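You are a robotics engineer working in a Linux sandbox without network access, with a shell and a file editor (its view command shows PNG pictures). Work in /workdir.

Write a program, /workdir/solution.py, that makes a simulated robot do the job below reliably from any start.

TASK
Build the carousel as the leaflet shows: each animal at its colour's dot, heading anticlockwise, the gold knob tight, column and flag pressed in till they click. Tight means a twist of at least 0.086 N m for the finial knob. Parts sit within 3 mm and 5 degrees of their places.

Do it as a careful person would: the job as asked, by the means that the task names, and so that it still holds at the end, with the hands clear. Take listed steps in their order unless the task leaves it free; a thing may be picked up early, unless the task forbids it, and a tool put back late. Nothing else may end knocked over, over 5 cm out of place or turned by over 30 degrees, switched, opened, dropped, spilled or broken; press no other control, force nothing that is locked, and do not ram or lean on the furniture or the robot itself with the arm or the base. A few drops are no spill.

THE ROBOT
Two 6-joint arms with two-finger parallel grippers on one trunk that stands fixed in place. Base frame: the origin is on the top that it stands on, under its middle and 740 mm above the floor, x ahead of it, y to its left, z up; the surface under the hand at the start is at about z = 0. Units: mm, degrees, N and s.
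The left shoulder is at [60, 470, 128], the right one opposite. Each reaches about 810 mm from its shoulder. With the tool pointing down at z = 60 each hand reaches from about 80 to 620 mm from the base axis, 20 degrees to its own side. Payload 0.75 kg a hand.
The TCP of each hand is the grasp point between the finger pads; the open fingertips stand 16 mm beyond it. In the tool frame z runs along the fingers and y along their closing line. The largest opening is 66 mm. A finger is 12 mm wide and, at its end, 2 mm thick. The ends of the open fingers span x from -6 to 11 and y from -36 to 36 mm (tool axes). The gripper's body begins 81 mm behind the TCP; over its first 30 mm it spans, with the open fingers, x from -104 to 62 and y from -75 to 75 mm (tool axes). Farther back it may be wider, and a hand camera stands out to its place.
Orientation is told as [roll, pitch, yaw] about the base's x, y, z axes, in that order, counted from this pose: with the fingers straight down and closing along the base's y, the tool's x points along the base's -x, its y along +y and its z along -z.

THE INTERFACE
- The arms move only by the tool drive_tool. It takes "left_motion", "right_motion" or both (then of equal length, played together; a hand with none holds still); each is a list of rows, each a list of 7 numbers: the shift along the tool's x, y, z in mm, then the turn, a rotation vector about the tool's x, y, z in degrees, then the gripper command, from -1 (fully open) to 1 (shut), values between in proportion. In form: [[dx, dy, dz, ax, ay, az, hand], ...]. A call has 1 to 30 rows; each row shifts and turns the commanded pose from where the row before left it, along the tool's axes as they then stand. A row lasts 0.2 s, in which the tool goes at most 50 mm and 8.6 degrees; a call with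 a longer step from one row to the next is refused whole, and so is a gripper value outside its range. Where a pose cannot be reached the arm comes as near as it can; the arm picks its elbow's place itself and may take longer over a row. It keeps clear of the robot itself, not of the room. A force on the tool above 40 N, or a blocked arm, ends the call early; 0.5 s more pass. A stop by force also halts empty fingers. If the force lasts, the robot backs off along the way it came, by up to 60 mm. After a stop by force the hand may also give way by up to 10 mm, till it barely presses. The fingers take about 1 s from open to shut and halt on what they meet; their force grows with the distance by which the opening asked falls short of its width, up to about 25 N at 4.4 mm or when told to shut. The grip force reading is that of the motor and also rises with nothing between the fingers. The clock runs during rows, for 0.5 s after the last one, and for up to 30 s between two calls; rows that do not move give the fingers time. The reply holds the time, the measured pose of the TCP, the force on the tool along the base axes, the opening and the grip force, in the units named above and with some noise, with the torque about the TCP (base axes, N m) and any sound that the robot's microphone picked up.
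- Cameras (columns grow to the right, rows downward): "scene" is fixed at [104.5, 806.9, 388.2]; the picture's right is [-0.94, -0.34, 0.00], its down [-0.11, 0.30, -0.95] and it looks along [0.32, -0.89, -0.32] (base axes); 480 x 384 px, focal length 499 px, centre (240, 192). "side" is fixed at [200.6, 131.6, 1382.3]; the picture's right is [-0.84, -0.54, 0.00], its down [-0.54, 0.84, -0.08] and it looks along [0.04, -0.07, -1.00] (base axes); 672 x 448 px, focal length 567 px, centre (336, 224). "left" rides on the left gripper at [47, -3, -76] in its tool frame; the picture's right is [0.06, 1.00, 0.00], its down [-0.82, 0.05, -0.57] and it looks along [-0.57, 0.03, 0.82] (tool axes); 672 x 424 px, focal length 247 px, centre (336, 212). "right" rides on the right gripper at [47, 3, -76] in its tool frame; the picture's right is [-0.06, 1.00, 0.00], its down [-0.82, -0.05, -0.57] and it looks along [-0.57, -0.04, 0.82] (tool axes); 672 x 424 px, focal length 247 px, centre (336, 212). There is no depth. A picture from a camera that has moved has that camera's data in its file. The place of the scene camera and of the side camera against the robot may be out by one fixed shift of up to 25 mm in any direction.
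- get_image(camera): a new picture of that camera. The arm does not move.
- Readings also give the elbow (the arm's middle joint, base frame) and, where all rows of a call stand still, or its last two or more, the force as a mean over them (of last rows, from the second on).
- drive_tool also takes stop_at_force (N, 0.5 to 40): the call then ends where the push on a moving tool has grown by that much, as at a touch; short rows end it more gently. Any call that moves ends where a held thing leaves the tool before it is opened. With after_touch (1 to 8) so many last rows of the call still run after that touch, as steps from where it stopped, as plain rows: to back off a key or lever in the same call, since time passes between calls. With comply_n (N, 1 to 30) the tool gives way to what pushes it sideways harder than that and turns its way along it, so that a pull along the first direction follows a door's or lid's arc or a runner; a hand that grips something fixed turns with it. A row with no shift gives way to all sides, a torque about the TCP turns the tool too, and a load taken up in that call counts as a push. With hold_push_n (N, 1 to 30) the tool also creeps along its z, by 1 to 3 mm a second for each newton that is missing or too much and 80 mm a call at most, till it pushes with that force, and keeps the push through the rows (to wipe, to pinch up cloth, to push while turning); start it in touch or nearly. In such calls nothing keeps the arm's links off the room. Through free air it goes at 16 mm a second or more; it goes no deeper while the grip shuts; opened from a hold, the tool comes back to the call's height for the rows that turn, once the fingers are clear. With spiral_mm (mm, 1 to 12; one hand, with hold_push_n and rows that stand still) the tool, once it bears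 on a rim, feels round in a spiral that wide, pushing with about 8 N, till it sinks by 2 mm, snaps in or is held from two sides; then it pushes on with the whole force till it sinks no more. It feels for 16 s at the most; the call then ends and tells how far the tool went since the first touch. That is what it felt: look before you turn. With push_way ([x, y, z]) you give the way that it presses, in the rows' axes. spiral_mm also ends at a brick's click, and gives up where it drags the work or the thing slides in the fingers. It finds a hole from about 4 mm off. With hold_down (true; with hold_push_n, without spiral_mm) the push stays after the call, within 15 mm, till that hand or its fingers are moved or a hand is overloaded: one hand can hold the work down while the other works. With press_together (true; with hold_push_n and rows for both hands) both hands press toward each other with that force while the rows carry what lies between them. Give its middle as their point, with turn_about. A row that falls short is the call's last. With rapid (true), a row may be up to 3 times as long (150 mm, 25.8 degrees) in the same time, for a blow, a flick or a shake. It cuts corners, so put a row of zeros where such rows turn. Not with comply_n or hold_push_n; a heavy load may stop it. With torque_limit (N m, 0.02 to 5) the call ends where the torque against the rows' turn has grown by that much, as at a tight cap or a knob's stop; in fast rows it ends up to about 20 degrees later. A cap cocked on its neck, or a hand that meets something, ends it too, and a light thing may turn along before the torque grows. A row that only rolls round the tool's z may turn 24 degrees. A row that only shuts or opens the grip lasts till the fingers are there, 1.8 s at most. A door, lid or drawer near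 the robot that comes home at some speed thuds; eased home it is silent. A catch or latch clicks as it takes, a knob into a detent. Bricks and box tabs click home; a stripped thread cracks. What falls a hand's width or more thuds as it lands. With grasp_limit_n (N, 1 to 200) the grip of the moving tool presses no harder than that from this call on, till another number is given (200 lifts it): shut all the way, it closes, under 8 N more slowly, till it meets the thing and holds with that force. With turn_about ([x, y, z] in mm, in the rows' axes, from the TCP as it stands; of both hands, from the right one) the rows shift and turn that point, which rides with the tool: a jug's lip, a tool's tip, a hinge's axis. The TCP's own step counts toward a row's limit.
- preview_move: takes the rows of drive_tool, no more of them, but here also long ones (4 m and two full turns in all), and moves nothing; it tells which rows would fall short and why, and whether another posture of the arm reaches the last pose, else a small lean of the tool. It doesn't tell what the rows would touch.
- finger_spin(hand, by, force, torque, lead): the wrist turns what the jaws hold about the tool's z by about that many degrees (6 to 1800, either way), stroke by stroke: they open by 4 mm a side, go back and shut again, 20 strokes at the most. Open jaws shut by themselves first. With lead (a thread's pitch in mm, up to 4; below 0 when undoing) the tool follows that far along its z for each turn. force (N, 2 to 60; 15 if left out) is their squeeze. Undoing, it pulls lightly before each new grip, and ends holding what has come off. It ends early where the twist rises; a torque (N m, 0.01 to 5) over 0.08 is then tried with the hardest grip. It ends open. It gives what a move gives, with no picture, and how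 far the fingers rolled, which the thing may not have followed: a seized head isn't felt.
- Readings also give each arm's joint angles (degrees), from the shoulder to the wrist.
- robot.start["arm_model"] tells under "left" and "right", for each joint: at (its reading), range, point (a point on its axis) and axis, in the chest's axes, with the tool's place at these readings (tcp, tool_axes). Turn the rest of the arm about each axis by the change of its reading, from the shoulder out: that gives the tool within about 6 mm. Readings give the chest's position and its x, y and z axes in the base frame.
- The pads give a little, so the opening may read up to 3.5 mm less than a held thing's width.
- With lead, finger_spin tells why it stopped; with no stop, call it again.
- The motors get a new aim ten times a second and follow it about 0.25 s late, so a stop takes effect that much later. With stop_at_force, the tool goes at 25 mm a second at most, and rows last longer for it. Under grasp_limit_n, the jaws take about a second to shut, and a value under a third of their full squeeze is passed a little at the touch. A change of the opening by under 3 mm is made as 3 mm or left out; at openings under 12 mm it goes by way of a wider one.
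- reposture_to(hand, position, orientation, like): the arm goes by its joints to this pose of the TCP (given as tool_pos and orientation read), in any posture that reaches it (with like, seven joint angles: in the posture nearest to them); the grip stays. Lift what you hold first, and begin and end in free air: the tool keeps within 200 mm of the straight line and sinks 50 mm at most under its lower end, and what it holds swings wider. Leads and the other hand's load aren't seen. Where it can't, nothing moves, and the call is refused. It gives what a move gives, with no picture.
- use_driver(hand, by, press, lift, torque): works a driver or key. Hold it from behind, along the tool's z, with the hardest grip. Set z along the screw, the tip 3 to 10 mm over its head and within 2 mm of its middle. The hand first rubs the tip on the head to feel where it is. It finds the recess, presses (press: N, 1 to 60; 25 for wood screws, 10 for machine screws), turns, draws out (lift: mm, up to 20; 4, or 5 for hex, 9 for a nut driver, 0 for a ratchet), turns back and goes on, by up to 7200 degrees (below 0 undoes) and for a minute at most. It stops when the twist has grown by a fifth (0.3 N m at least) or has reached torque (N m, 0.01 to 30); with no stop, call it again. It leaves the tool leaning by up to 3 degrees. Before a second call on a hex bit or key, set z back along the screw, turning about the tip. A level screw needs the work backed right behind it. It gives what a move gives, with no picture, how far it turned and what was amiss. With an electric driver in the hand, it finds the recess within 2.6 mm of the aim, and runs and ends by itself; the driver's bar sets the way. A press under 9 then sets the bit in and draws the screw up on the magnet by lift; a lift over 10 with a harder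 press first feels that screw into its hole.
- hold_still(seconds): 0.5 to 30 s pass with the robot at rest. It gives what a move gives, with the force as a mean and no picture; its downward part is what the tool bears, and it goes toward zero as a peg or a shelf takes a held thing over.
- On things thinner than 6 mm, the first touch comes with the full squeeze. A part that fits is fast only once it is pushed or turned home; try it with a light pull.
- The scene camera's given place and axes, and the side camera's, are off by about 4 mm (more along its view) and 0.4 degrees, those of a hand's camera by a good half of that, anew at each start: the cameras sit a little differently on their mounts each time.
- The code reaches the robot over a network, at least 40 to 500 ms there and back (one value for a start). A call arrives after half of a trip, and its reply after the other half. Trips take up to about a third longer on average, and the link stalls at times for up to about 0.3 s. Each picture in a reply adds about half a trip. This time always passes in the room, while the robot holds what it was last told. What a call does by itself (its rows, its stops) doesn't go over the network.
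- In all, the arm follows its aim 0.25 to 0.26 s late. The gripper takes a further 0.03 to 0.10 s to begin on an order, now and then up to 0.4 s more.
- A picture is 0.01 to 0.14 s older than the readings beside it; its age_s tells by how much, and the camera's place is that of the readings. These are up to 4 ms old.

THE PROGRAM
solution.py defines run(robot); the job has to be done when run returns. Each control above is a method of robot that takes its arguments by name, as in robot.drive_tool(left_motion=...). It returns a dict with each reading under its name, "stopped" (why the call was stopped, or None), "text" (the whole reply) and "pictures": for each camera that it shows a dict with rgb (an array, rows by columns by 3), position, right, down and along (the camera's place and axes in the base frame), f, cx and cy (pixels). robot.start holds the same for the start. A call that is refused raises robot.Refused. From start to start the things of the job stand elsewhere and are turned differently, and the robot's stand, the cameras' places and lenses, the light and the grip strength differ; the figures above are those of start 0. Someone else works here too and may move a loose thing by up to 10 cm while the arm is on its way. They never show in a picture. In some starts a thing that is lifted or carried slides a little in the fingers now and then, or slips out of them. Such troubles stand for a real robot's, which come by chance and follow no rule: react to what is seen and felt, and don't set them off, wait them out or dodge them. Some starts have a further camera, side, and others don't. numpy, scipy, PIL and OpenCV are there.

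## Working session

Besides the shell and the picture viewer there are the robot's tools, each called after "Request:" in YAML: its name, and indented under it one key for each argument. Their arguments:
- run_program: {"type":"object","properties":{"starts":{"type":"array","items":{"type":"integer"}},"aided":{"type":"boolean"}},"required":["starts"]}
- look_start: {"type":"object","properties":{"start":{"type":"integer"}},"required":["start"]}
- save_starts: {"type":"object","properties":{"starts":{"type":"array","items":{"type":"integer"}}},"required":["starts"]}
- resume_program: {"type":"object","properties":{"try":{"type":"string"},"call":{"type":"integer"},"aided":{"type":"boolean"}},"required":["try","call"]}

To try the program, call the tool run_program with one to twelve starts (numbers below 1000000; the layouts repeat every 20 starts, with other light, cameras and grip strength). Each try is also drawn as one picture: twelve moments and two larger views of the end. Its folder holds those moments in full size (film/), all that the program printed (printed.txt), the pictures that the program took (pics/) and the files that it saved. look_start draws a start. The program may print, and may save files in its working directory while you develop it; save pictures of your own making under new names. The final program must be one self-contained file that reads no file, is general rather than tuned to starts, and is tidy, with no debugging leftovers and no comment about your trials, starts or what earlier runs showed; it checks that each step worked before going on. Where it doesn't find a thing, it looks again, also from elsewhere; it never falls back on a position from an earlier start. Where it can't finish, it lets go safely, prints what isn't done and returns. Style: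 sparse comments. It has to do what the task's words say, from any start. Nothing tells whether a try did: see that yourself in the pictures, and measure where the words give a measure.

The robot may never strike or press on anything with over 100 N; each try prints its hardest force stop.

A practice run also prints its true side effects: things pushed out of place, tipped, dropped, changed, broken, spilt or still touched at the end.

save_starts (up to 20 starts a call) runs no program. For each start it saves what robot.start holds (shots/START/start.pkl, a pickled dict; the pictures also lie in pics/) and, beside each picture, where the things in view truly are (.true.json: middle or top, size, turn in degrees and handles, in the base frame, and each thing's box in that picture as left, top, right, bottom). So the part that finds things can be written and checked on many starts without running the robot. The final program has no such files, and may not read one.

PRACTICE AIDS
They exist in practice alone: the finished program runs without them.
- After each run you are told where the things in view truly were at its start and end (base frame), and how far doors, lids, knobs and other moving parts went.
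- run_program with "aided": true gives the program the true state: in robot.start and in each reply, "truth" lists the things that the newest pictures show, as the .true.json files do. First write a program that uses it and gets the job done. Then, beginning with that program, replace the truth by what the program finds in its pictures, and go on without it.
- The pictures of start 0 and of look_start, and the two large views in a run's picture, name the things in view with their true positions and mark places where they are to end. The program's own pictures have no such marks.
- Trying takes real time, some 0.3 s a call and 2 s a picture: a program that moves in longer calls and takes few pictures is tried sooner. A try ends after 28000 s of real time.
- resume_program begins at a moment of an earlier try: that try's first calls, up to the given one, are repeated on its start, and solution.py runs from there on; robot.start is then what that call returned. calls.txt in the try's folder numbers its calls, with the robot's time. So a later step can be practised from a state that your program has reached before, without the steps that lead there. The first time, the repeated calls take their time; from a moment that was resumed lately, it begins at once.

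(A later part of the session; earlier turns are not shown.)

```bash
cd /workdir; ls runs/023_start300; for s in 300 301 302 303 304 305 306 308 309; do echo "== $s"; grep -E "FORCED|RECOVERED|RESULT|^ *truth|^plan" runs/023_start$s/out.txt | cut -c1-150 | head -70; done | head -330
```

```text
calls.pkl
calls.txt
cp259.pkl
cp307.pkl
cp326.pkl
cp334.pkl
cp36.pkl
cp416.pkl
cp438.pkl
cp452.pkl
cp472.pkl
cp486.pkl
cp509.pkl
cp523.pkl
cp543.pkl
cp58.pkl
cp592.pkl
cp613.pkl
cp617.pkl
cp662.pkl
cp681.pkl
cp690.pkl
cp82.pkl
film
film.png
log.pkl
out.txt
pics
printed.txt
solution.py
== 300
plan turtle left fetch True [287.31 -22.45  21.67] lean 0 t=101
plan turtle left held True [287.57 -22.69  21.63] lean 1 t=124
FORCED drop turtle left [366.73 248.05 158.58] t=129
RECOVERED turtle True [363.81 244.71  32.17] yaw -67 tilt 0 t=157
RESULT turtle False troubles 7 t=157
plan tapir left fetch True [351.98  20.86  21.45] lean 30 t=157
plan tapir left held True [352.01  20.96  21.44] lean 32 t=210
FORCED drop tapir left [313.67 206.56 102.94] t=214
RECOVERED tapir True [334.25 272.6   17.2 ] yaw 15 tilt 93 t=267
RESULT tapir False troubles 7 t=267
plan tiger left fetch True [244.1   41.77  21.69] lean 15 t=267
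plan tiger left held True [244.08  41.79  21.71] lean 13 t=317
FORCED drop tiger left [257.57 229.57  79.6 ] t=319
RECOVERED tiger True [265.38 436.56  35.33] yaw -3 tilt 9 t=770
plan tiger left fetch True [243.96  41.76  21.71] lean 20 t=770
plan tiger left fetch True [243.94  41.75  21.71] lean 30 t=781
RECOVERED tiger True [246.26 423.02  37.23] yaw -3 tilt 18 t=997
plan tiger left fetch True [243.72  41.79  21.72] lean 10 t=997
RECOVERED tiger True [131.33 486.22  34.98] yaw 94 tilt 7 t=1334
RESULT tiger False troubles 7 t=1334
plan elephant left fetch True [308.19  85.22  21.31] lean 30 t=1334
plan elephant left held True [308.18  85.22  21.32] lean 28 t=1390
FORCED drop elephant left [254.19 357.68 121.95] t=1392
RECOVERED elephant True [261.79 363.49  37.8 ] yaw -92 tilt 11 t=1491
plan elephant left fetch True [308.2   85.19  21.32] lean 30 t=1491
plan elephant left held True [308.19  85.18  21.32] lean 28 t=1520
RESULT elephant True troubles 1 t=1571
plan pole left fetch True [339.51 -30.18  21.07] lean 20 t=1571
plan pole left held True [339.51 -30.19  21.06] lean 19 t=1604
FORCED drop pole left [384.58  59.42 120.06] t=1607
RECOVERED pole True [434.19 100.95   2.96] yaw 7 tilt 89 t=1682
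plan pole left fetch True [254.47  93.56  21.72] lean 90 t=1682
plan pole left held True [254.44  93.57  21.72] lean 90 t=1736
FORCED drop pole left [370.37 202.41 138.01] t=1747
RECOVERED pole True [367.66 162.33  11.85] yaw 114 tilt 99 t=1848
plan pole left fetch True [254.45  93.58  21.71] lean 90 t=1848
plan pole left held True [254.46  93.57  21.71] lean 89 t=1895
plan pole left held True [254.18  93.22  21.71] lean 89 t=1957
plan pole left held True [253.98  92.47  21.7 ] lean 90 t=2041
plan pole left held True [253.18  92.07  21.69] lean 91 t=2130
plan pole left held False [100.5  156.1    4.55] lean 2 t=2216
plan pole right fetch True [339.12 -31.03  21.17] lean 55 t=2274
plan pole right held True [338.93 -31.17  21.19] lean 54 t=2321
RESULT pole False troubles 7 t=2388
plan pole left fetch True [233.97 -13.38  21.89] lean 20 t=2421
plan pole left held True [233.97 -13.37  21.89] lean 19 t=2442
RESULT pole True troubles 0 t=2501
== 301
plan column right fetch True [325.21  44.    22.  ] lean 15 t=92
plan column right held True [325.15  44.03  22.  ] lean 15 t=106
FORCED drop column right [ 258.55 -139.71  153.25] t=108
RECOVERED column True [ 280.85 -180.17   19.04] yaw -122 tilt 90 t=148
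plan column left fetch True [325.27  43.4   21.96] lean 45 t=148
RECOVERED column True [ 283.09 -179.88   16.71] yaw -115 tilt 95 t=187
RESULT column False troubles 7 t=187
== 302
plan tiger left fetch True [413.56  -4.77  21.61] lean 30 t=90
plan tiger left held True [413.62  -4.87  21.61] lean 30 t=107
FORCED drop tiger left [253.06 230.29 116.72] t=110
RECOVERED tiger True [449.53 238.65  34.52] yaw -90 tilt 16 t=340
plan tiger left fetch False [205.  75.   0.] lean 55 t=340
RECOVERED tiger True [378.21 177.45  42.99] yaw 180 tilt 3 t=475
plan tiger left fetch True [412.98  -4.45  21.49] lean 30 t=475
RECOVERED tiger True [468.88 -22.69  38.16] yaw -68 tilt 67 t=689
RESULT tiger False troubles 7 t=689
plan elephant left fetch True [338.41 -26.43  21.54] lean 10 t=689
plan elephant left held True [338.42 -26.41  21.53] lean 10 t=733
FORCED drop elephant left [264.08 345.52 132.54] t=735
RECOVERED elephant True [273.27 345.06  36.38] yaw -149 tilt 0 t=753
plan elephant left fetch True [338.42 -26.35  21.53] lean 10 t=753
plan elephant left held True [338.43 -26.32  21.51] lean 10 t=774
RESULT elephant True troubles 1 t=827
plan turtle left fetch True [391.22  70.91  21.46] lean 0 t=827
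plan turtle left held True [391.25  71.04  21.46] lean 1 t=851
FORCED drop turtle left [380.94 233.32 189.48] t=856
RECOVERED turtle True [382.16 234.13  32.98] yaw -148 tilt 0 t=920
plan turtle left fetch True [390.92  71.16  21.44] lean 25 t=920
plan turtle left held True [390.92  71.14  21.43] lean 25 t=940
plan turtle left held True [374.19  -3.27  20.98] lean 24 t=976
RESULT turtle True troubles 2 t=1023
plan tapir left fetch True [298.13 -21.65  21.19] lean 0 t=1023
RECOVERED tapir True [325.07 126.03  34.79] yaw -113 tilt 0 t=1090
plan tapir right fetch True [298.16 -21.75  21.21] lean 30 t=1090
plan tapir right held True [298.08 -21.64  21.2 ] lean 29 t=1111
RESULT tapir True troubles 1 t=1169
plan pole left fetch True [ 362.69 -122.71   21.18] lean 35 t=1169
plan pole left held True [ 362.68 -122.73   21.19] lean 36 t=1196
FORCED drop pole left [450.31 257.1  172.74] t=1198
RECOVERED pole True [420.36 182.39   8.55] yaw -113 tilt 91 t=1211
plan pole left fetch True [327.06  22.93  21.2 ] lean 90 t=1211
plan pole left held True [327.03  22.97  21.2 ] lean 90 t=1262
FORCED drop pole left [436.54 254.28 216.57] t=1270
RECOVERED pole True [395.38  72.7   65.35] yaw -14 tilt 2 t=1672
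RESULT pole False troubles 7 t=1672
plan pole left fetch True [417.77 -32.09  21.12] lean 20 t=1672
plan pole left held True [417.76 -32.1   21.12] lean 19 t=1719
RESULT pole True troubles 0 t=1773
== 303
plan column right fetch True [347.99  41.33  22.18] lean 25 t=96
plan column right held True [348.06  41.07  22.17] lean 25 t=116
plan column right held True [348.16  40.71  22.19] lean 25 t=135
RESULT column True troubles 0 t=201
plan canopy right fetch True [348.07  40.65 125.79] lean 30 t=201
plan canopy right held True [348.05  40.56 125.79] lean 30 t=227
FORCED drop canopy right [ 373.01 -242.14  124.29] t=230
RECOVERED canopy True [ 372.05 -241.86   27.87] yaw 14 tilt 2 t=250
plan canopy right fetch True [348.57  40.62 125.64] lean 30 t=250
plan canopy right held True [348.54  40.59 125.64] lean 30 t=270
RESULT canopy True troubles 1 t=358
plan knob right fetch True [348.38  39.47 171.2 ] lean 20 t=358
plan knob right held True [348.06  39.06 171.23] lean 20 t=389
FORCED drop knob right [ 260.7  -272.13  174.95] t=392
RECOVERED knob True [ 256.41 -352.64   13.14] yaw -25 tilt 167 t=469
RESULT knob False troubles 7 t=469
== 304
plan tapir left fetch True [304.73  15.16  21.61] lean 0 t=95
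plan tapir left held True [304.91  15.22  21.65] lean 1 t=114
FORCED drop tapir left [342.31 107.98 102.75] t=118
RECOVERED tapir True [397.35 202.81   7.28] yaw -42 tilt 88 t=139
plan tapir left fetch False [130.   182.06   7.15] lean 20 t=139
plan tapir left held False [130.   182.06   7.15] lean 21 t=200
plan tapir left fetch False [130. 150.   0.] lean 55 t=244
plan tapir left held False [130. 150.   0.] lean 54 t=285
plan tapir right fetch True [305.09  14.87  21.53] lean 25 t=333
plan tapir right held True [304.95  14.97  21.71] lean 28 t=355
RECOVERED tapir True [126.26 175.29  16.09] yaw 94 tilt 8 t=612
plan tapir left fetch True [304.55  14.08  21.81] lean 25 t=612
plan tapir left held True [304.57  14.19  21.8 ] lean 22 t=635
plan tapir left held True [304.43  14.05  21.81] lean 20 t=666
plan tapir left held True [304.28  14.48  21.81] lean 20 t=706
plan tapir left held False [175. 165.   0.] lean 20 t=748
RECOVERED tapir True [179.26 157.15  26.04] yaw -56 tilt 3 t=821
plan tapir left fetch True [304.36  14.07  21.84] lean 25 t=821
plan tapir left held True [304.31  14.02  21.83] lean 25 t=840
plan tapir left held True [304.2   14.12  21.83] lean 25 t=863
RESULT tapir False troubles 7 t=893
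plan elephant left fetch True [343.79  81.03  21.52] lean 25 t=923
plan elephant left held True [343.72  80.99  21.52] lean 25 t=943
FORCED drop elephant left [273.33 328.78 158.1 ] t=947
RECOVERED elephant True [335.37 352.49  10.32] yaw -9 tilt 90 t=998
RESULT elephant False troubles 7 t=998
plan turtle left fetch True [237.15  53.89  21.85] lean 10 t=998
plan turtle left held True [237.17  53.87  21.85] lean 10 t=1041
FORCED drop turtle left [324.64 187.27  98.47] t=1045
RECOVERED turtle True [363.89 176.99   6.88] yaw -92 tilt 90 t=1132
RESULT turtle False troubles 7 t=1132
plan tiger left fetch True [277.19 120.62  21.53] lean 30 t=1132
plan tiger left held True [277.2  120.61  21.54] lean 30 t=1177
FORCED drop tiger left [246.43 288.23  77.4 ] t=1179
RECOVERED tiger True [215.52 291.22  17.72] yaw -96 tilt 93 t=1205
plan tiger left fetch False [113.25 119.02   7.15] lean 0 t=1205
plan tiger left held False [113.25 119.02   7.15] lean 1 t=1256
plan tiger left fetch False [130. 225.   0.] lean 55 t=1305
plan tiger left held False [130. 225.   0.] lean 56 t=1347
plan tiger left fetch True [277.1  120.57  21.51] lean 30 t=1400
plan tiger left held True [277.12 120.58  21.55] lean 30 t=1422
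RESULT tiger True troubles 1 t=1466
plan pole left fetch True [354.99  28.82  21.75] lean 20 t=1466
plan pole left held True [355.    28.82  21.76] lean 20 t=1485
FORCED drop pole left [399.86 183.37 113.41] t=1487
RECOVERED pole True [418.58 112.43   4.19] yaw 120 tilt 91 t=1506
RESULT pole False troubles 7 t=1506
plan pole left fetch True [252.05   3.1   22.05] lean 20 t=1506
plan pole left held True [252.06   3.11  22.05] lean 19 t=1550
FORCED drop pole left [395.54 254.21 111.78] t=1552
FORCED drop failed
RECOVERED pole True [480.13 242.35   3.75] yaw -84 tilt 86 t=1622
RESULT pole False troubles 7 t=1622
== 305
plan column right fetch True [252.12  78.04  22.06] lean 15 t=89
plan column right held True [252.18  78.23  22.05] lean 15 t=109
FORCED drop column right [ 267.28 -107.25  180.37] t=112
RECOVERED column True [ 241.52 -203.47   19.21] yaw 73 tilt 89 t=136
RESULT column False troubles 7 t=136
== 306
plan elephant left fetch True [343.01  33.94  21.59] lean 30 t=91
plan elephant left held True [342.96  33.64  21.59] lean 29 t=108
FORCED drop elephant left [277.63 175.01 148.67] t=112
RECOVERED elephant True [447.84 118.78   6.94] yaw 16 tilt 91 t=133
RESULT elephant False troubles 7 t=133
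plan tapir left fetch True [274.07  -2.65  21.7 ] lean 0 t=133
plan tapir left held True [274.07  -2.65  21.7 ] lean 1 t=179
FORCED drop tapir left [318.65 194.34  87.61] t=181
RECOVERED tapir True [315.23 241.62  25.37] yaw 127 tilt 1 t=320
plan tapir left fetch True [273.87  -2.96  21.64] lean 15 t=320
plan tapir left held True [273.87  -2.95  21.64] lean 14 t=335
plan tapir left held True [273.87  -3.02  21.66] lean 13 t=371
plan tapir left held True [274.47  -2.61  21.66] lean 12 t=407
plan tapir left held False [130. 105.   0.] lean 12 t=438
plan tapir left fetch True [273.29  -3.68  21.62] lean 25 t=498
RECOVERED tapir True [293.14 180.82  18.07] yaw 1 tilt 3 t=605
plan tapir left fetch True [273.84  -3.51  21.52] lean 5 t=605
RECOVERED tapir True [133.81 110.4   28.58] yaw -87 tilt 18 t=665
plan tapir left fetch True [273.81  -3.52  21.5 ] lean 25 t=665
RESULT tapir False troubles 7 t=673
plan tiger left fetch True [305.97 101.68  21.55] lean 30 t=673
plan tiger left held True [305.94 101.67  21.55] lean 30 t=685
FORCED drop tiger left [221.51 199.33 129.07] t=687
RECOVERED tiger True [154.13 269.5    6.32] yaw -174 tilt 88 t=772
plan tiger left fetch False [163.5  105.     7.15] lean 0 t=772
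RECOVERED tiger True [154.34 269.46   6.4 ] yaw -173 tilt 88 t=825
plan tiger left fetch False [163.5  105.     7.15] lean 0 t=825
plan tiger left held False [163.5  105.     7.15] lean 1 t=871
plan tiger left fetch False [130. 105.   0.] lean 55 t=919
plan tiger left held False [130. 105.   0.] lean 55 t=977
plan tiger left fetch True [305.99 101.6   21.66] lean 10 t=1036
plan tiger left held True [306.05 101.57  21.58] lean 10 t=1057
RESULT tiger True troubles 2 t=1115
plan turtle left fetch True [237.84  65.09  21.74] lean 20 t=1115
plan turtle left held True [237.86  65.11  21.74] lean 23 t=1134
FORCED drop turtle left [323.39 254.48 106.9 ] t=1137
RECOVERED turtle True [321.23 283.97  16.5 ] yaw 64 tilt 86 t=1163
RESULT turtle False troubles 7 t=1163
plan pole left fetch True [325.4  -17.35  21.32] lean 20 t=1163
plan pole left held True [325.4  -17.35  21.32] lean 20 t=1207
FORCED drop pole left [360.12  44.12 122.27] t=1210
FORCED drop failed
RESULT pole True troubles 0 t=1270
plan pole left fetch True [356.68  83.9   21.4 ] lean 20 t=1270
plan pole left held True [356.67  83.91  21.4 ] lean 19 t=1292
FORCED drop pole left [388.64 184.08 116.93] t=1294
RECOVERED pole True [392.74 106.94   3.82] yaw -83 tilt 89 t=1307
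plan pole left fetch True [356.58  83.98  21.39] lean 55 t=1307
RECOVERED pole True [393.03 103.24   4.1 ] yaw 94 tilt 91 t=1358
RESULT pole False troubles 7 t=1358
== 308
plan tapir left fetch True [352.44 -40.78  21.66] lean 30 t=94
plan tapir left held True [352.38 -40.68  21.67] lean 30 t=115
FORCED drop tapir left [328.73 209.76 116.67] t=118
RECOVERED tapir True [374.94 167.65  15.78] yaw -167 tilt 81 t=144
RESULT tapir False troubles 7 t=144
plan elephant left fetch True [411.25  10.33  21.7 ] lean 30 t=144
plan elephant left held True [411.57   9.82  21.74] lean 30 t=190
FORCED drop elephant left [297.47 164.55 143.49] t=195
RECOVERED elephant True [323.04 132.54  12.08] yaw 52 tilt 99 t=220
plan elephant left fetch False [113.67 118.29   7.15] lean 0 t=220
plan elephant left held False [113.67 118.29   7.15] lean 0 t=264
plan elephant left fetch False [205.  60.   0.] lean 55 t=310
plan elephant left held False [205.  60.   0.] lean 55 t=356
plan elephant right fetch True [411.59   9.52  21.78] lean 25 t=409
plan elephant right held True [411.85  10.6   22.  ] lean 25 t=438
RESULT elephant True troubles 1 t=489
plan turtle left fetch True [301.99  18.37  21.87] lean 0 t=489
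plan turtle left held True [302.02  18.39  21.87] lean 2 t=522
FORCED drop turtle left [345.06 286.05  84.26] t=524
RECOVERED turtle True [323.34 311.77  18.19] yaw 173 tilt 76 t=544
RESULT turtle False troubles 7 t=544
plan tiger left fetch True [360.64  69.59  21.98] lean 30 t=544
plan tiger left held True [360.64  69.59  21.99] lean 30 t=592
FORCED drop tiger left [300.57 174.62 101.49] t=595
RECOVERED tiger True [272.27 204.62  16.78] yaw -142 tilt 77 t=622
plan tiger left fetch False [113.25 -89.02   7.15] lean 20 t=622
plan tiger left held False [113.25 -89.02   7.15] lean 20 t=664
plan tiger right fetch False [130. -60.   0.] lean 55 t=713
plan tiger right held False [130. -60.   0.] lean 56 t=762
RECOVERED tiger True [ 79.76 -23.25   4.65] yaw -111 tilt 91 t=942
plan tiger left fetch False [113.25 104.02   7.15] lean 20 t=942
plan tiger left held False [113.25 104.02   7.15] lean 29 t=996
plan tiger left fetch False [130.  75.   0.] lean 55 t=1056
plan tiger left held False [130.  75.   0.] lean 55 t=1110
plan tiger left fetch True [369.4   84.68  22.15] lean 20 t=1162
plan tiger left held True [369.36  84.67  22.24] lean 20 t=1180
RESULT tiger True troubles 1 t=1264
plan pole left fetch True [417.16 -28.62  22.87] lean 35 t=1264
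plan pole left held True [417.14 -28.61  22.87] lean 35 t=1292
FORCED drop pole left [387.53  48.69 198.37] t=1296
RECOVERED pole True [ 299.32 -102.68    4.52] yaw 147 tilt 90 t=1311
plan pole right fetch True [417.05 -28.91  22.91] lean 55 t=1311
RECOVERED pole True [403.29 249.79  63.66] yaw -13 tilt 1 t=1363
RESULT pole False troubles 7 t=1363
RESULT pole False troubles 7 t=1363
== 309
plan column right fetch True [340.88  39.43  22.16] lean 15 t=83
plan column right held True [341.41  39.5   22.15] lean 15 t=96
FORCED drop column right [ 267.57 -126.25  176.39] t=98
RECOVERED column True [221.2  -63.13   7.61] yaw 99 tilt 97 t=133
plan column left fetch False [145.   152.6   15.75] lean 0 t=133
plan column left held False [145.   152.6   15.75] lean 0 t=163
plan column left fetch True [341.89  38.79  21.99] lean 55 t=187
plan column left held True [341.65  38.78  22.02] lean 56 t=200
plan column left held True [341.97  38.62  22.03] lean 55 t=224
plan column left held True [342.17  38.49  22.  ] lean 55 t=254
plan column left held True [342.18  38.41  22.02] lean 54 t=282
plan column left held True [342.3   38.54  22.02] lean 56 t=310
plan column left held True [342.37  38.54  22.03] lean 59 t=333
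plan column left held False [190.  90.   0.] lean 58 t=360
RECOVERED column True [216.03 -47.43  14.48] yaw -122 tilt 90 t=408
plan column right fetch True [342.53  38.33  22.01] lean 70 t=408
plan column right held True [342.38  38.18  22.  ] lean 70 t=429
plan column right held True [342.16  37.98  21.99] lean 74 t=453
plan column right held True [336.6   66.72  21.67] lean 74 t=487
plan column right held True [336.53  66.65  21.68] lean 74 t=517
RESULT column True troubles 5 t=565
plan canopy right fetch True [336.9   66.66 125.04] lean 30 t=565
plan canopy right held True [336.94  66.41 125.05] lean 29 t=595
FORCED drop canopy right [ 392.24 -206.13  111.57] t=597
RECOVERED canopy True [ 390.39 -210.14   31.66] yaw -2 tilt 4 t=615
plan canopy right fetch True [337.25  66.64 125.13] lean 30 t=615
plan canopy right held True [337.23  66.6  125.14] lean 30 t=634
RESULT canopy True troubles 1 t=690
plan knob right fetch True [335.66  64.73 170.79] lean 30 t=690
plan knob right held True [335.69  64.69 170.78] lean 29 t=710
FORCED drop knob right [230.11 -90.62 229.65] t=714
RECOVERED knob True [386.63 119.26  39.01] yaw 135 tilt 103 t=1060
RESULT knob False troubles 7 t=1060
```

```bash
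cd /workdir/dev; cat motion.py
```

```text
from world import *


# ---------------------------------------------------------------- hands

WIDEST = 66.0
TALLEST = 175.0
WOBBLE = spread(0.25, 0.08)
JOINT_STIFFNESS = np.array([800, 250, 275, 100, 125, 10]) * 1000.0


class Trouble(Exception):
    """A step didn't go as meant."""


def hand_boxes(opening):
    """Low and high corners of boxes round the gripper in its tool frame; the fingers come first."""
    boxes = []
    for z0, z1, x, inner, outer in ((12, 16, 7, 0, 4), (6, 12, 9, 0, 6), (-6, 6, 13, 0, 11), (-20, -6, 18, 1, 16),
                                    (-36, -20, 24, 1, 20), (-72, -36, 29, 2, 24)):
        boxes += [(-x, opening / 2 + inner, z0, x, opening / 2 + outer, z1),
                  (-x, -opening / 2 - outer, z0, x, -opening / 2 - inner, z1)]
    boxes += [(-25, -76, -100, 20, 76, -71), (-40, -32, -225, 34, 32, -100),
              (-115, -24, -138, -40, 24, -91), (20, -13, -93, 63, 13, -70)]
    return np.array(boxes, float).reshape(-1, 2, 3)


def box_points(boxes, step):
    points = []
    for lo, hi in boxes:
        ticks = [np.linspace(a, b, int((b - a) / step) + 2) for a, b in zip(lo, hi)]
        grid = np.stack(np.meshgrid(*ticks), -1).reshape(-1, 3)
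        points.append(grid[((grid == lo) | (grid == hi)).any(1)])
    return np.vstack(points)


def box_distance(boxes, X):
    X = X[(abs(X - [-25, 0, -105]) < [120, 106, 150]).all(1)]
    d = abs(X[:, None] - boxes.mean(1)) - (boxes[:, 1] - boxes[:, 0]) / 2
    return (np.linalg.norm(np.maximum(d, 0), axis=-1) + np.minimum(d.max(-1), 0)).min(initial=99)


def tool_reading(reply, name):
    turn = Rotation.from_euler('xyz', reply[name + '_orientation'], degrees=True)
    return pose(reply[name + '_tool_pos'], turn.as_matrix() @ DOWN_POSE)


class Slack:
    """How far each joint rests behind its command: a bias, and friction against its last way."""

    def __init__(self):
        friction = np.radians([0.13, 0.9, 0.42, 0.1, 0.25, 0.2])
        self.x = np.c_[np.zeros(6), friction]
        self.P = np.array([np.diag([0.005 ** 2, (0.4 * f) ** 2]) for f in friction])
        self.noise = (0.001 + 0.12 * friction) ** 2

    @staticmethod
    def sag(way, q):
        """The shoulder's load, and with it its friction, grows as the arm stretches out."""
        return np.radians(0.6 * way[1] - 0.9) * (np.sin(q[1]) - 0.35) * np.eye(6)[1]

    def lead(self, way, q):
        return self.x[:, 0] + way * self.x[:, 1] + self.sag(way, q)

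    def forget(self, deg):
        self.P[:, 0, 0] += np.radians(deg) ** 2

    def learn(self, way, lag, moved):
        for j in np.flatnonzero(abs(way) > 0.9):
            h = np.array([1, way[j]])
            miss = lag[j] - h @ self.x[j]
            self.P[j] += np.diag([0.5, 0.1]) * self.noise[j]
            if moved[j] * way[j] > 0.001 or miss * way[j] > 0:
                gain = self.P[j] @ h / (h @ self.P[j] @ h + self.noise[j])
                self.x[j] += gain * miss
                self.P[j] -= np.outer(gain, h @ self.P[j])
        self.x[:, 1] = np.clip(self.x[:, 1], 0.0005, 0.04)


class Hand:
    def __init__(self, rig, name):
        start = rig.robot.start
        self.rig, self.name = rig, name
        self.chain = Chain(start['arm_model'][name], np.array(start['chest position']))
        self.side = np.sign(self.chain.shoulder[1])
        self.tool = Tool(rig.belief, self.chain)
        self.tool.set(tool_reading(start, name))
        self.frame = Node(rig.belief, WOBBLE, None, self.tool)
        self.mount = inv(self.tool.read) @ picture_pose(start['pictures'][name])
        self.camera = Node(rig.belief, spread(2.5, 0.3), self.mount, self.frame)
        self.slack = Slack()
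        self.command, self.jaws, self.trail, self.held, self.grip = self.tool.read, -1.0, [], None, None
        self.note(start)

    def note(self, reply):
        self.reads(tool_reading(reply, self.name))
        self.opening = reply[self.name + '_opening']
        self.force = np.array(reply[self.name + '_contact_force'])
        self.twist = -self.tool.read[:3, 2] @ reply[self.name + '_wrist_torque']
        self.posture = {'position': list(reply[self.name + '_tool_pos']),
                        'orientation': list(reply[self.name + '_orientation']),
                        'like': list(reply[self.name + '_joint angles'])}

    def reads(self, T):
        """What the arm's model misses is drawn afresh as the arm moves."""
        keep = 0.98 * np.exp(-apart(self.tool.read, T, 60, 15))
        self.frame.local = blend(np.eye(4), self.frame.local, keep)
        self.rig.belief.loosen(self.frame, WOBBLE * (1 - keep ** 2), keep)
        self.tool.set(T)

    @property
    def T(self):
        return self.frame.T

    @property
    def q(self):
        return self.chain.joints(self.tool.read)

    @staticmethod
    @functools.lru_cache(20)
    def boxes(opening):
        return [block(*box.T.ravel(), HAND) for box in hand_boxes(opening)]

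    def joints_for(self, T):
        return self.chain.joints(self.tool.reading_for(T @ inv(self.frame.local)))

    def room(self, T):
        """Degrees to spare in the joints with the tool at T."""
        rough = self.chain.room(self.chain.joints(T))
        return self.chain.room(self.joints_for(T)) if rough > -16 else rough

    def drive(self, commands, rest=0, **options):
        """Plays commanded poses, one a row where they are close enough; False if it was cut short."""
        poses, last = [], self.command
        for T in commands:
            n = int(np.ceil(max(apart(last, T, 45, 8), 1)))
            poses += [blend(last, T, (i + 1) / n) for i in range(n)]
            last = T
        poses += [last] * rest
        for i in range(0, len(poses), 30):
            steps = [inv(A) @ B for A, B in zip([self.command] + poses[i:], poses[i:i + 30])]
            rows = [[float(v) for v in (*D[:3, 3], *np.degrees(rotvec(D[:3, :3])), self.jaws)] for D in steps]
            reply = self.rig.call('drive_tool', **{self.name + '_motion': rows}, **options)
            self.command = poses[i:i + 30][-1]
            cut = reply['stopped'] or 'out of reach' in reply['text']
            if 'now the measured one' in reply['text']:
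                self.command = self.tool.read
            elif cut:
                self.stay()
            self.check_load(reply['text'])
            if cut:
                self.slack.forget(0.4)
                return False
        return True

    def check_load(self, text):
        if self.held and ('left the tool' in text or self.opening < 2):
            part, self.held = self.held, None
            part.put(part.T, part.play)
            part.found = part.missed = False
            raise Trouble(f'the {part.name} slipped out')

    def stay(self):
        """Makes the present pose the commanded one."""
        read = self.tool.read
        self.rig.call('reposture_to', hand=self.name, **self.posture)
        self.command = read

    def jacobian(self, point):
        """How each joint shifts a point that rides with the tool, and turns the tool."""
        points, axes, _ = self.chain.frames(self.q)
        return np.r_[np.cross(axes, point - points).T, axes.T]

    def bear(self, force=0.0):
        """Commands the present pose so that the tool stays there, or presses down with about that force."""
        down = -self.jacobian(self.tool.read[:3, 3])[2]
        way = np.clip(down / 100, -1, 1) * (1.0 if force else 0.3)
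        self.drive([self.chain.tool(self.q + self.slack.lead(way, self.q) + force * down / JOINT_STIFFNESS)])

    def wriggle(self, size):
        """Swings the wrist a little every way, with the command somewhat lower."""
        middle = self.chain.joints(above(self.command, -1.5))
        swings = [np.radians([0.22 * np.sin(a), 0, 0, 0, 0.55 * np.cos(a), 1.5 * np.sin(1.5 * a)])
                  for a in np.radians(60 * np.arange(12))]
        self.drive([self.chain.tool(middle + size * swing) for swing in swings + [0]])

    def follow(self, path, rest=1, free=True, **options):
        """Goes through joint poses, with each joint's command leading by its friction."""
        trail, way, commands = [self.q], np.zeros(6), []
        for q in path:
            way = np.clip(way + (q - trail[-1]) / np.radians([0.03, 0.05, 0.05, 0.08, 0.08, 0.15]), -1, 1)
            commands.append(self.chain.tool(q + self.slack.lead(way, q)))
            trail.append(q)
        done = self.drive(commands, rest, **options)
        if done and free:
            lag = self.chain.joints(self.command) - self.q
            self.slack.learn(way, lag - self.slack.sag(way, self.q), self.q - trail[0])
        return done

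    def line(self, T, step=12.0, **options):
        start = self.T
        n = int(np.ceil(max(apart(start, T, step, 5), 1)))
        return self.follow([self.joints_for(blend(start, T, (i + 1) / n)) for i in range(n)], **options)

    def rise(self, by, step, free=True):
        """Goes straight up, and makes sure of the height."""
        T = above(self.T, by)
        for again in range(4):
            self.line(T, step, free=free or again > 0)
            if self.miss(T)[2] < 5:
                break

    def roll(self, by, step, lead=0.0, **options):
        """Turns the wrist alone, by that step a row, and advances by the lead with each turn."""
        turns = np.linspace(0, by, int(np.ceil(abs(by) / step)) + 1)[1:]
        return self.drive([self.command @ pose(UP * lead * turn / 360, rz(turn)) for turn in turns], **options)

    def miss(self, T, point=(0, 0, 0)):
        return apply(T, point) - apply(self.T, point)

    def settle(self, T, point=(0, 0, 0), within=0.5, height=1.5, tries=5):
        """Brings the tool to T till that point of its frame is close enough to its place."""
        for _ in range(tries):
            miss = self.miss(T, point)
            if norm(miss[:2]) < within and abs(miss[2]) < height and norm(between(self.T, T)[3:]) < 0.012:
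                return True
            if not self.line(T):
                return False
        return norm(self.miss(T, point)) < 2 * (within + height)

    def open(self, width):
        self.jaws = jaws_for(width)
        self.drive([], 1, grasp_limit_n=200)

    def shut(self, force=200):
        self.jaws = 1.0
        self.drive([], 1, grasp_limit_n=force)

    def travel(self, T, opening=None, margin=10.0):
        """Goes to T round whatever is in the way; False where no way is found or it is cut short."""
        space, wide = Space(self), max(opening or 0, self.opening)
        cramped = space.gap(self.T, wide) < 6
        route = space.route(self.q, self.joints_for(T), self.opening if cramped else wide, margin)
        if route is None:
            return False
        self.trail, path = route, []
        for a, b in zip(route, route[1:]):
            n = int(np.ceil(1.4 * strides(self.chain, a, b, 34 if self.held else 42, 7.5))) + 1
            s = (np.arange(n) + 1) / n
            path += [a + (b - a) * share for share in s * s * (3 - 2 * s)]
        if opening and not cramped:
            self.jaws = jaws_for(opening)
        arrived = self.follow(path, rest=2)
        if opening and cramped and arrived:
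            self.open(opening)
        return arrived


def jaws_for(opening):
    return float(np.clip(1 - 2 * opening / WIDEST, -1, 1))


def strides(chain, a, b, mm, deg):
    way = [chain.tool(a + (b - a) * s) for s in np.linspace(0, 1, 4)]
    return sum(apart(A, B, mm, deg) for A, B in zip(way, way[1:]))


def post(at, radius, height):
    return np.array([[*(polar(radius, a) + at), z] for a in range(0, 360, 20) for z in range(0, height, 20)])


class Space:
    """What a hand has to keep clear of."""
    CORNERS = np.array(list(itertools.product((0, 1), repeat=3)))

    def __init__(self, hand, skip=(), alone=False):
        self.hand, rig = hand, hand.rig
        things = [t for t in rig.things if (t.found or t.missed) and t is not hand.held and t not in skip]
        self.points = np.vstack([apply(t.T, t.kind.cloud) for t in things] + [rig.fixtures])
        other = rig.other(hand)
        away = UP * 2000 * alone
        joints = other.chain.frames(other.q)[0] + away
        self.partner = apply(other.T, box_points(hand_boxes(other.opening), 25)) + away
        self.partner_links = np.linspace(joints[2], joints[3], 10)
        self.add_partner([])

    def add_partner(self, clouds):
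        self.partner = np.vstack([self.partner, *clouds])
        self.tree = cKDTree(np.vstack([self.points, self.partner]))

    def gap(self, T, opening, load=None):
        """The least distance from the arm, with the tool at T, and from its load to anything else."""
        boxes, into, chain = hand_boxes(opening), inv(T), self.hand.chain
        corners = apply(T, boxes[:, self.CORNERS, range(3)].reshape(-1, 3))
        joints = chain.frames(chain.joints(T))[0]
        links = np.vstack([np.linspace(joints[2], joints[3], 10), np.linspace(joints[1], joints[2], 8)[5:]])
        gaps = [box_distance(boxes, apply(into, self.points)),
                corners[:, 2].min() - self.hand.rig.floor + 6,
                (self.hand.rig.back + 0.55 * corners[:, 2] - corners[:, 0]).min() * 0.85,
                box_distance(boxes, apply(into, self.partner)) - 14,
                np.linalg.norm(corners[:, None] - self.partner_links, axis=-1).min() - 60,
                self.tree.query(links, distance_upper_bound=90)[0].min() - 45,
                np.linalg.norm(links[:, None] - self.partner_links, axis=-1).min() - 105]
        if load is not None:
            X = apply(T, load)
            gaps += [self.tree.query(X, distance_upper_bound=30)[0].min() - 1.5, X[:, 2].min() - 24]
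        return min(gaps + [30])

    def route(self, start, goal, opening, margin):
        """Joint poses from start to goal between which the way is clear, from a growing roadmap."""
        hand, chain, rng = self.hand, self.hand.chain, self.hand.rig.rng
        load = apply(hand.held.local, hand.held.kind.cloud[::3]) if hand.held else None

        def gap(q):
            return self.gap(hand.tool.model(chain.tool(q))[0], opening, load)

        ends = [(chain.tool(q)[:3, 3], min(gap(q), margin) - 1.5) for q in (start, goal)]

        def free(q):
            p = chain.tool(q)[:3, 3]
            return gap(q) >= min([margin + 6] + [g + 0.12 * norm(p - e) for e, g in ends])

        def clear(a, b):
            shares = np.linspace(0, 1, int(strides(chain, a, b, 12, 6)) + 3)[1:-1]
            return all(free(a + (b - a) * s) for s in rng.permutation(shares))

        def moved(q, by):
            T = chain.tool(q)
            for lean in (0, 10, 20, 30):
                swing = rot(np.radians(lean) * np.r_[np.sin(q[0]), -np.cos(q[0]), 0])
                there = chain.joints(pose(T[:3, 3] + by, swing @ T[:3, :3]))
                if chain.room(there) > 0:
                    return there

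        nodes, known = [start, goal], {}
        for wave in range(12):
            marks = np.array([np.r_[chain.tool(q)[:3, 3], 200 * q[3:]] for q in nodes])
            cost = np.linalg.norm(marks[:, None] - marks, axis=-1) + 60
            while True:
                for (i, j), good in known.items():
                    cost[i, j] = cost[j, i] = cost[i, j] if good else 0
                before, way = dijkstra(cost, indices=1, return_predecessors=True)[1], [0]
                if before[0] < 0:
                    break
                while way[-1] != 1:
                    way.append(before[way[-1]])
                for leg in zip(way, way[1:]):
                    known[leg] = leg in known or clear(nodes[leg[0]], nodes[leg[1]])
                    if not known[leg]:
                        break
                else:
                    return [nodes[i] for i in way]
            fresh = [moved(start + (goal - start) * rng.uniform(0.2, 0.8), rng.normal(size=3) * 50 + UP * 90)]
            if wave == 2:
                fresh += hand.trail + [np.r_[goal[:3], start[3:]], np.r_[start[:3], goal[3:]]]
            if wave > 3:
                fresh += [moved(start + (goal - start) * rng.uniform(size=6), rng.normal(size=3) * 60 + UP * 60)]
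            for q in (start, goal):
                back = -chain.tool(q)[:3, 2] * rng.uniform(20, 120)
                fresh += [moved(q, UP * (45, 100, 160, 20)[wave % 4] + rng.normal(size=3) * 4 * wave),
                          moved(q, back + rng.normal(size=3) * 10 * wave + UP * 20)]
            nodes += [q for q in fresh if q is not None and free(q)]


class Rig:
    """The robot, and what it believes about itself and the things."""

    def __init__(self, robot):
        self.robot, self.belief, self.rng = robot, Belief(), np.random.default_rng(0)
        self.left, self.right = Hand(self, 'left'), Hand(self, 'right')
        self.hands = self.left, self.right
        self.fixtures = np.vstack([post((0, 0), 55, 500)] + [post(h.chain.shoulder[:2], 70, 150) for h in self.hands])
        self.things, self.parts, self.clicks, self.votes = [], [], 0, np.zeros(4)
        self.back, self.floor, self.lens = 415.0, TALLEST, {}
        self.plinth = self.canopy = self.knob = self.stock = None

    def other(self, hand):
        return self.right if hand is self.left else self.left

    def call(self, control, **arguments):
        try:
            reply = getattr(self.robot, control)(**arguments)
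        except self.robot.Refused as refusal:
            raise Trouble(f'{control} was refused: {refusal}')
        heard = ' '.join(line for line in reply['text'].splitlines() if line.startswith('heard'))
        self.clicks += 'snap' in heard or 'click' in heard
        for hand in self.hands:
            if hand.name + '_tool_pos' in reply:
                hand.note(reply)
        return reply

    def view(self, hand):
        picture = self.call('get_image', camera=hand.name)['pictures'][hand.name]
        hand.reads(picture_pose(picture) @ inv(hand.mount))
        self.lens[hand.name] = View(picture, hand.camera)
        return self.lens[hand.name]

    def screens(self, thing, but=None):
        """Whatever may hide a thing or stand behind it."""
        return ([(t.pieces, t.T) for t in self.things if t.found and t is not thing]
                + [(hand.boxes(round(hand.opening)), hand.T) for hand in self.hands if hand is not but])
```

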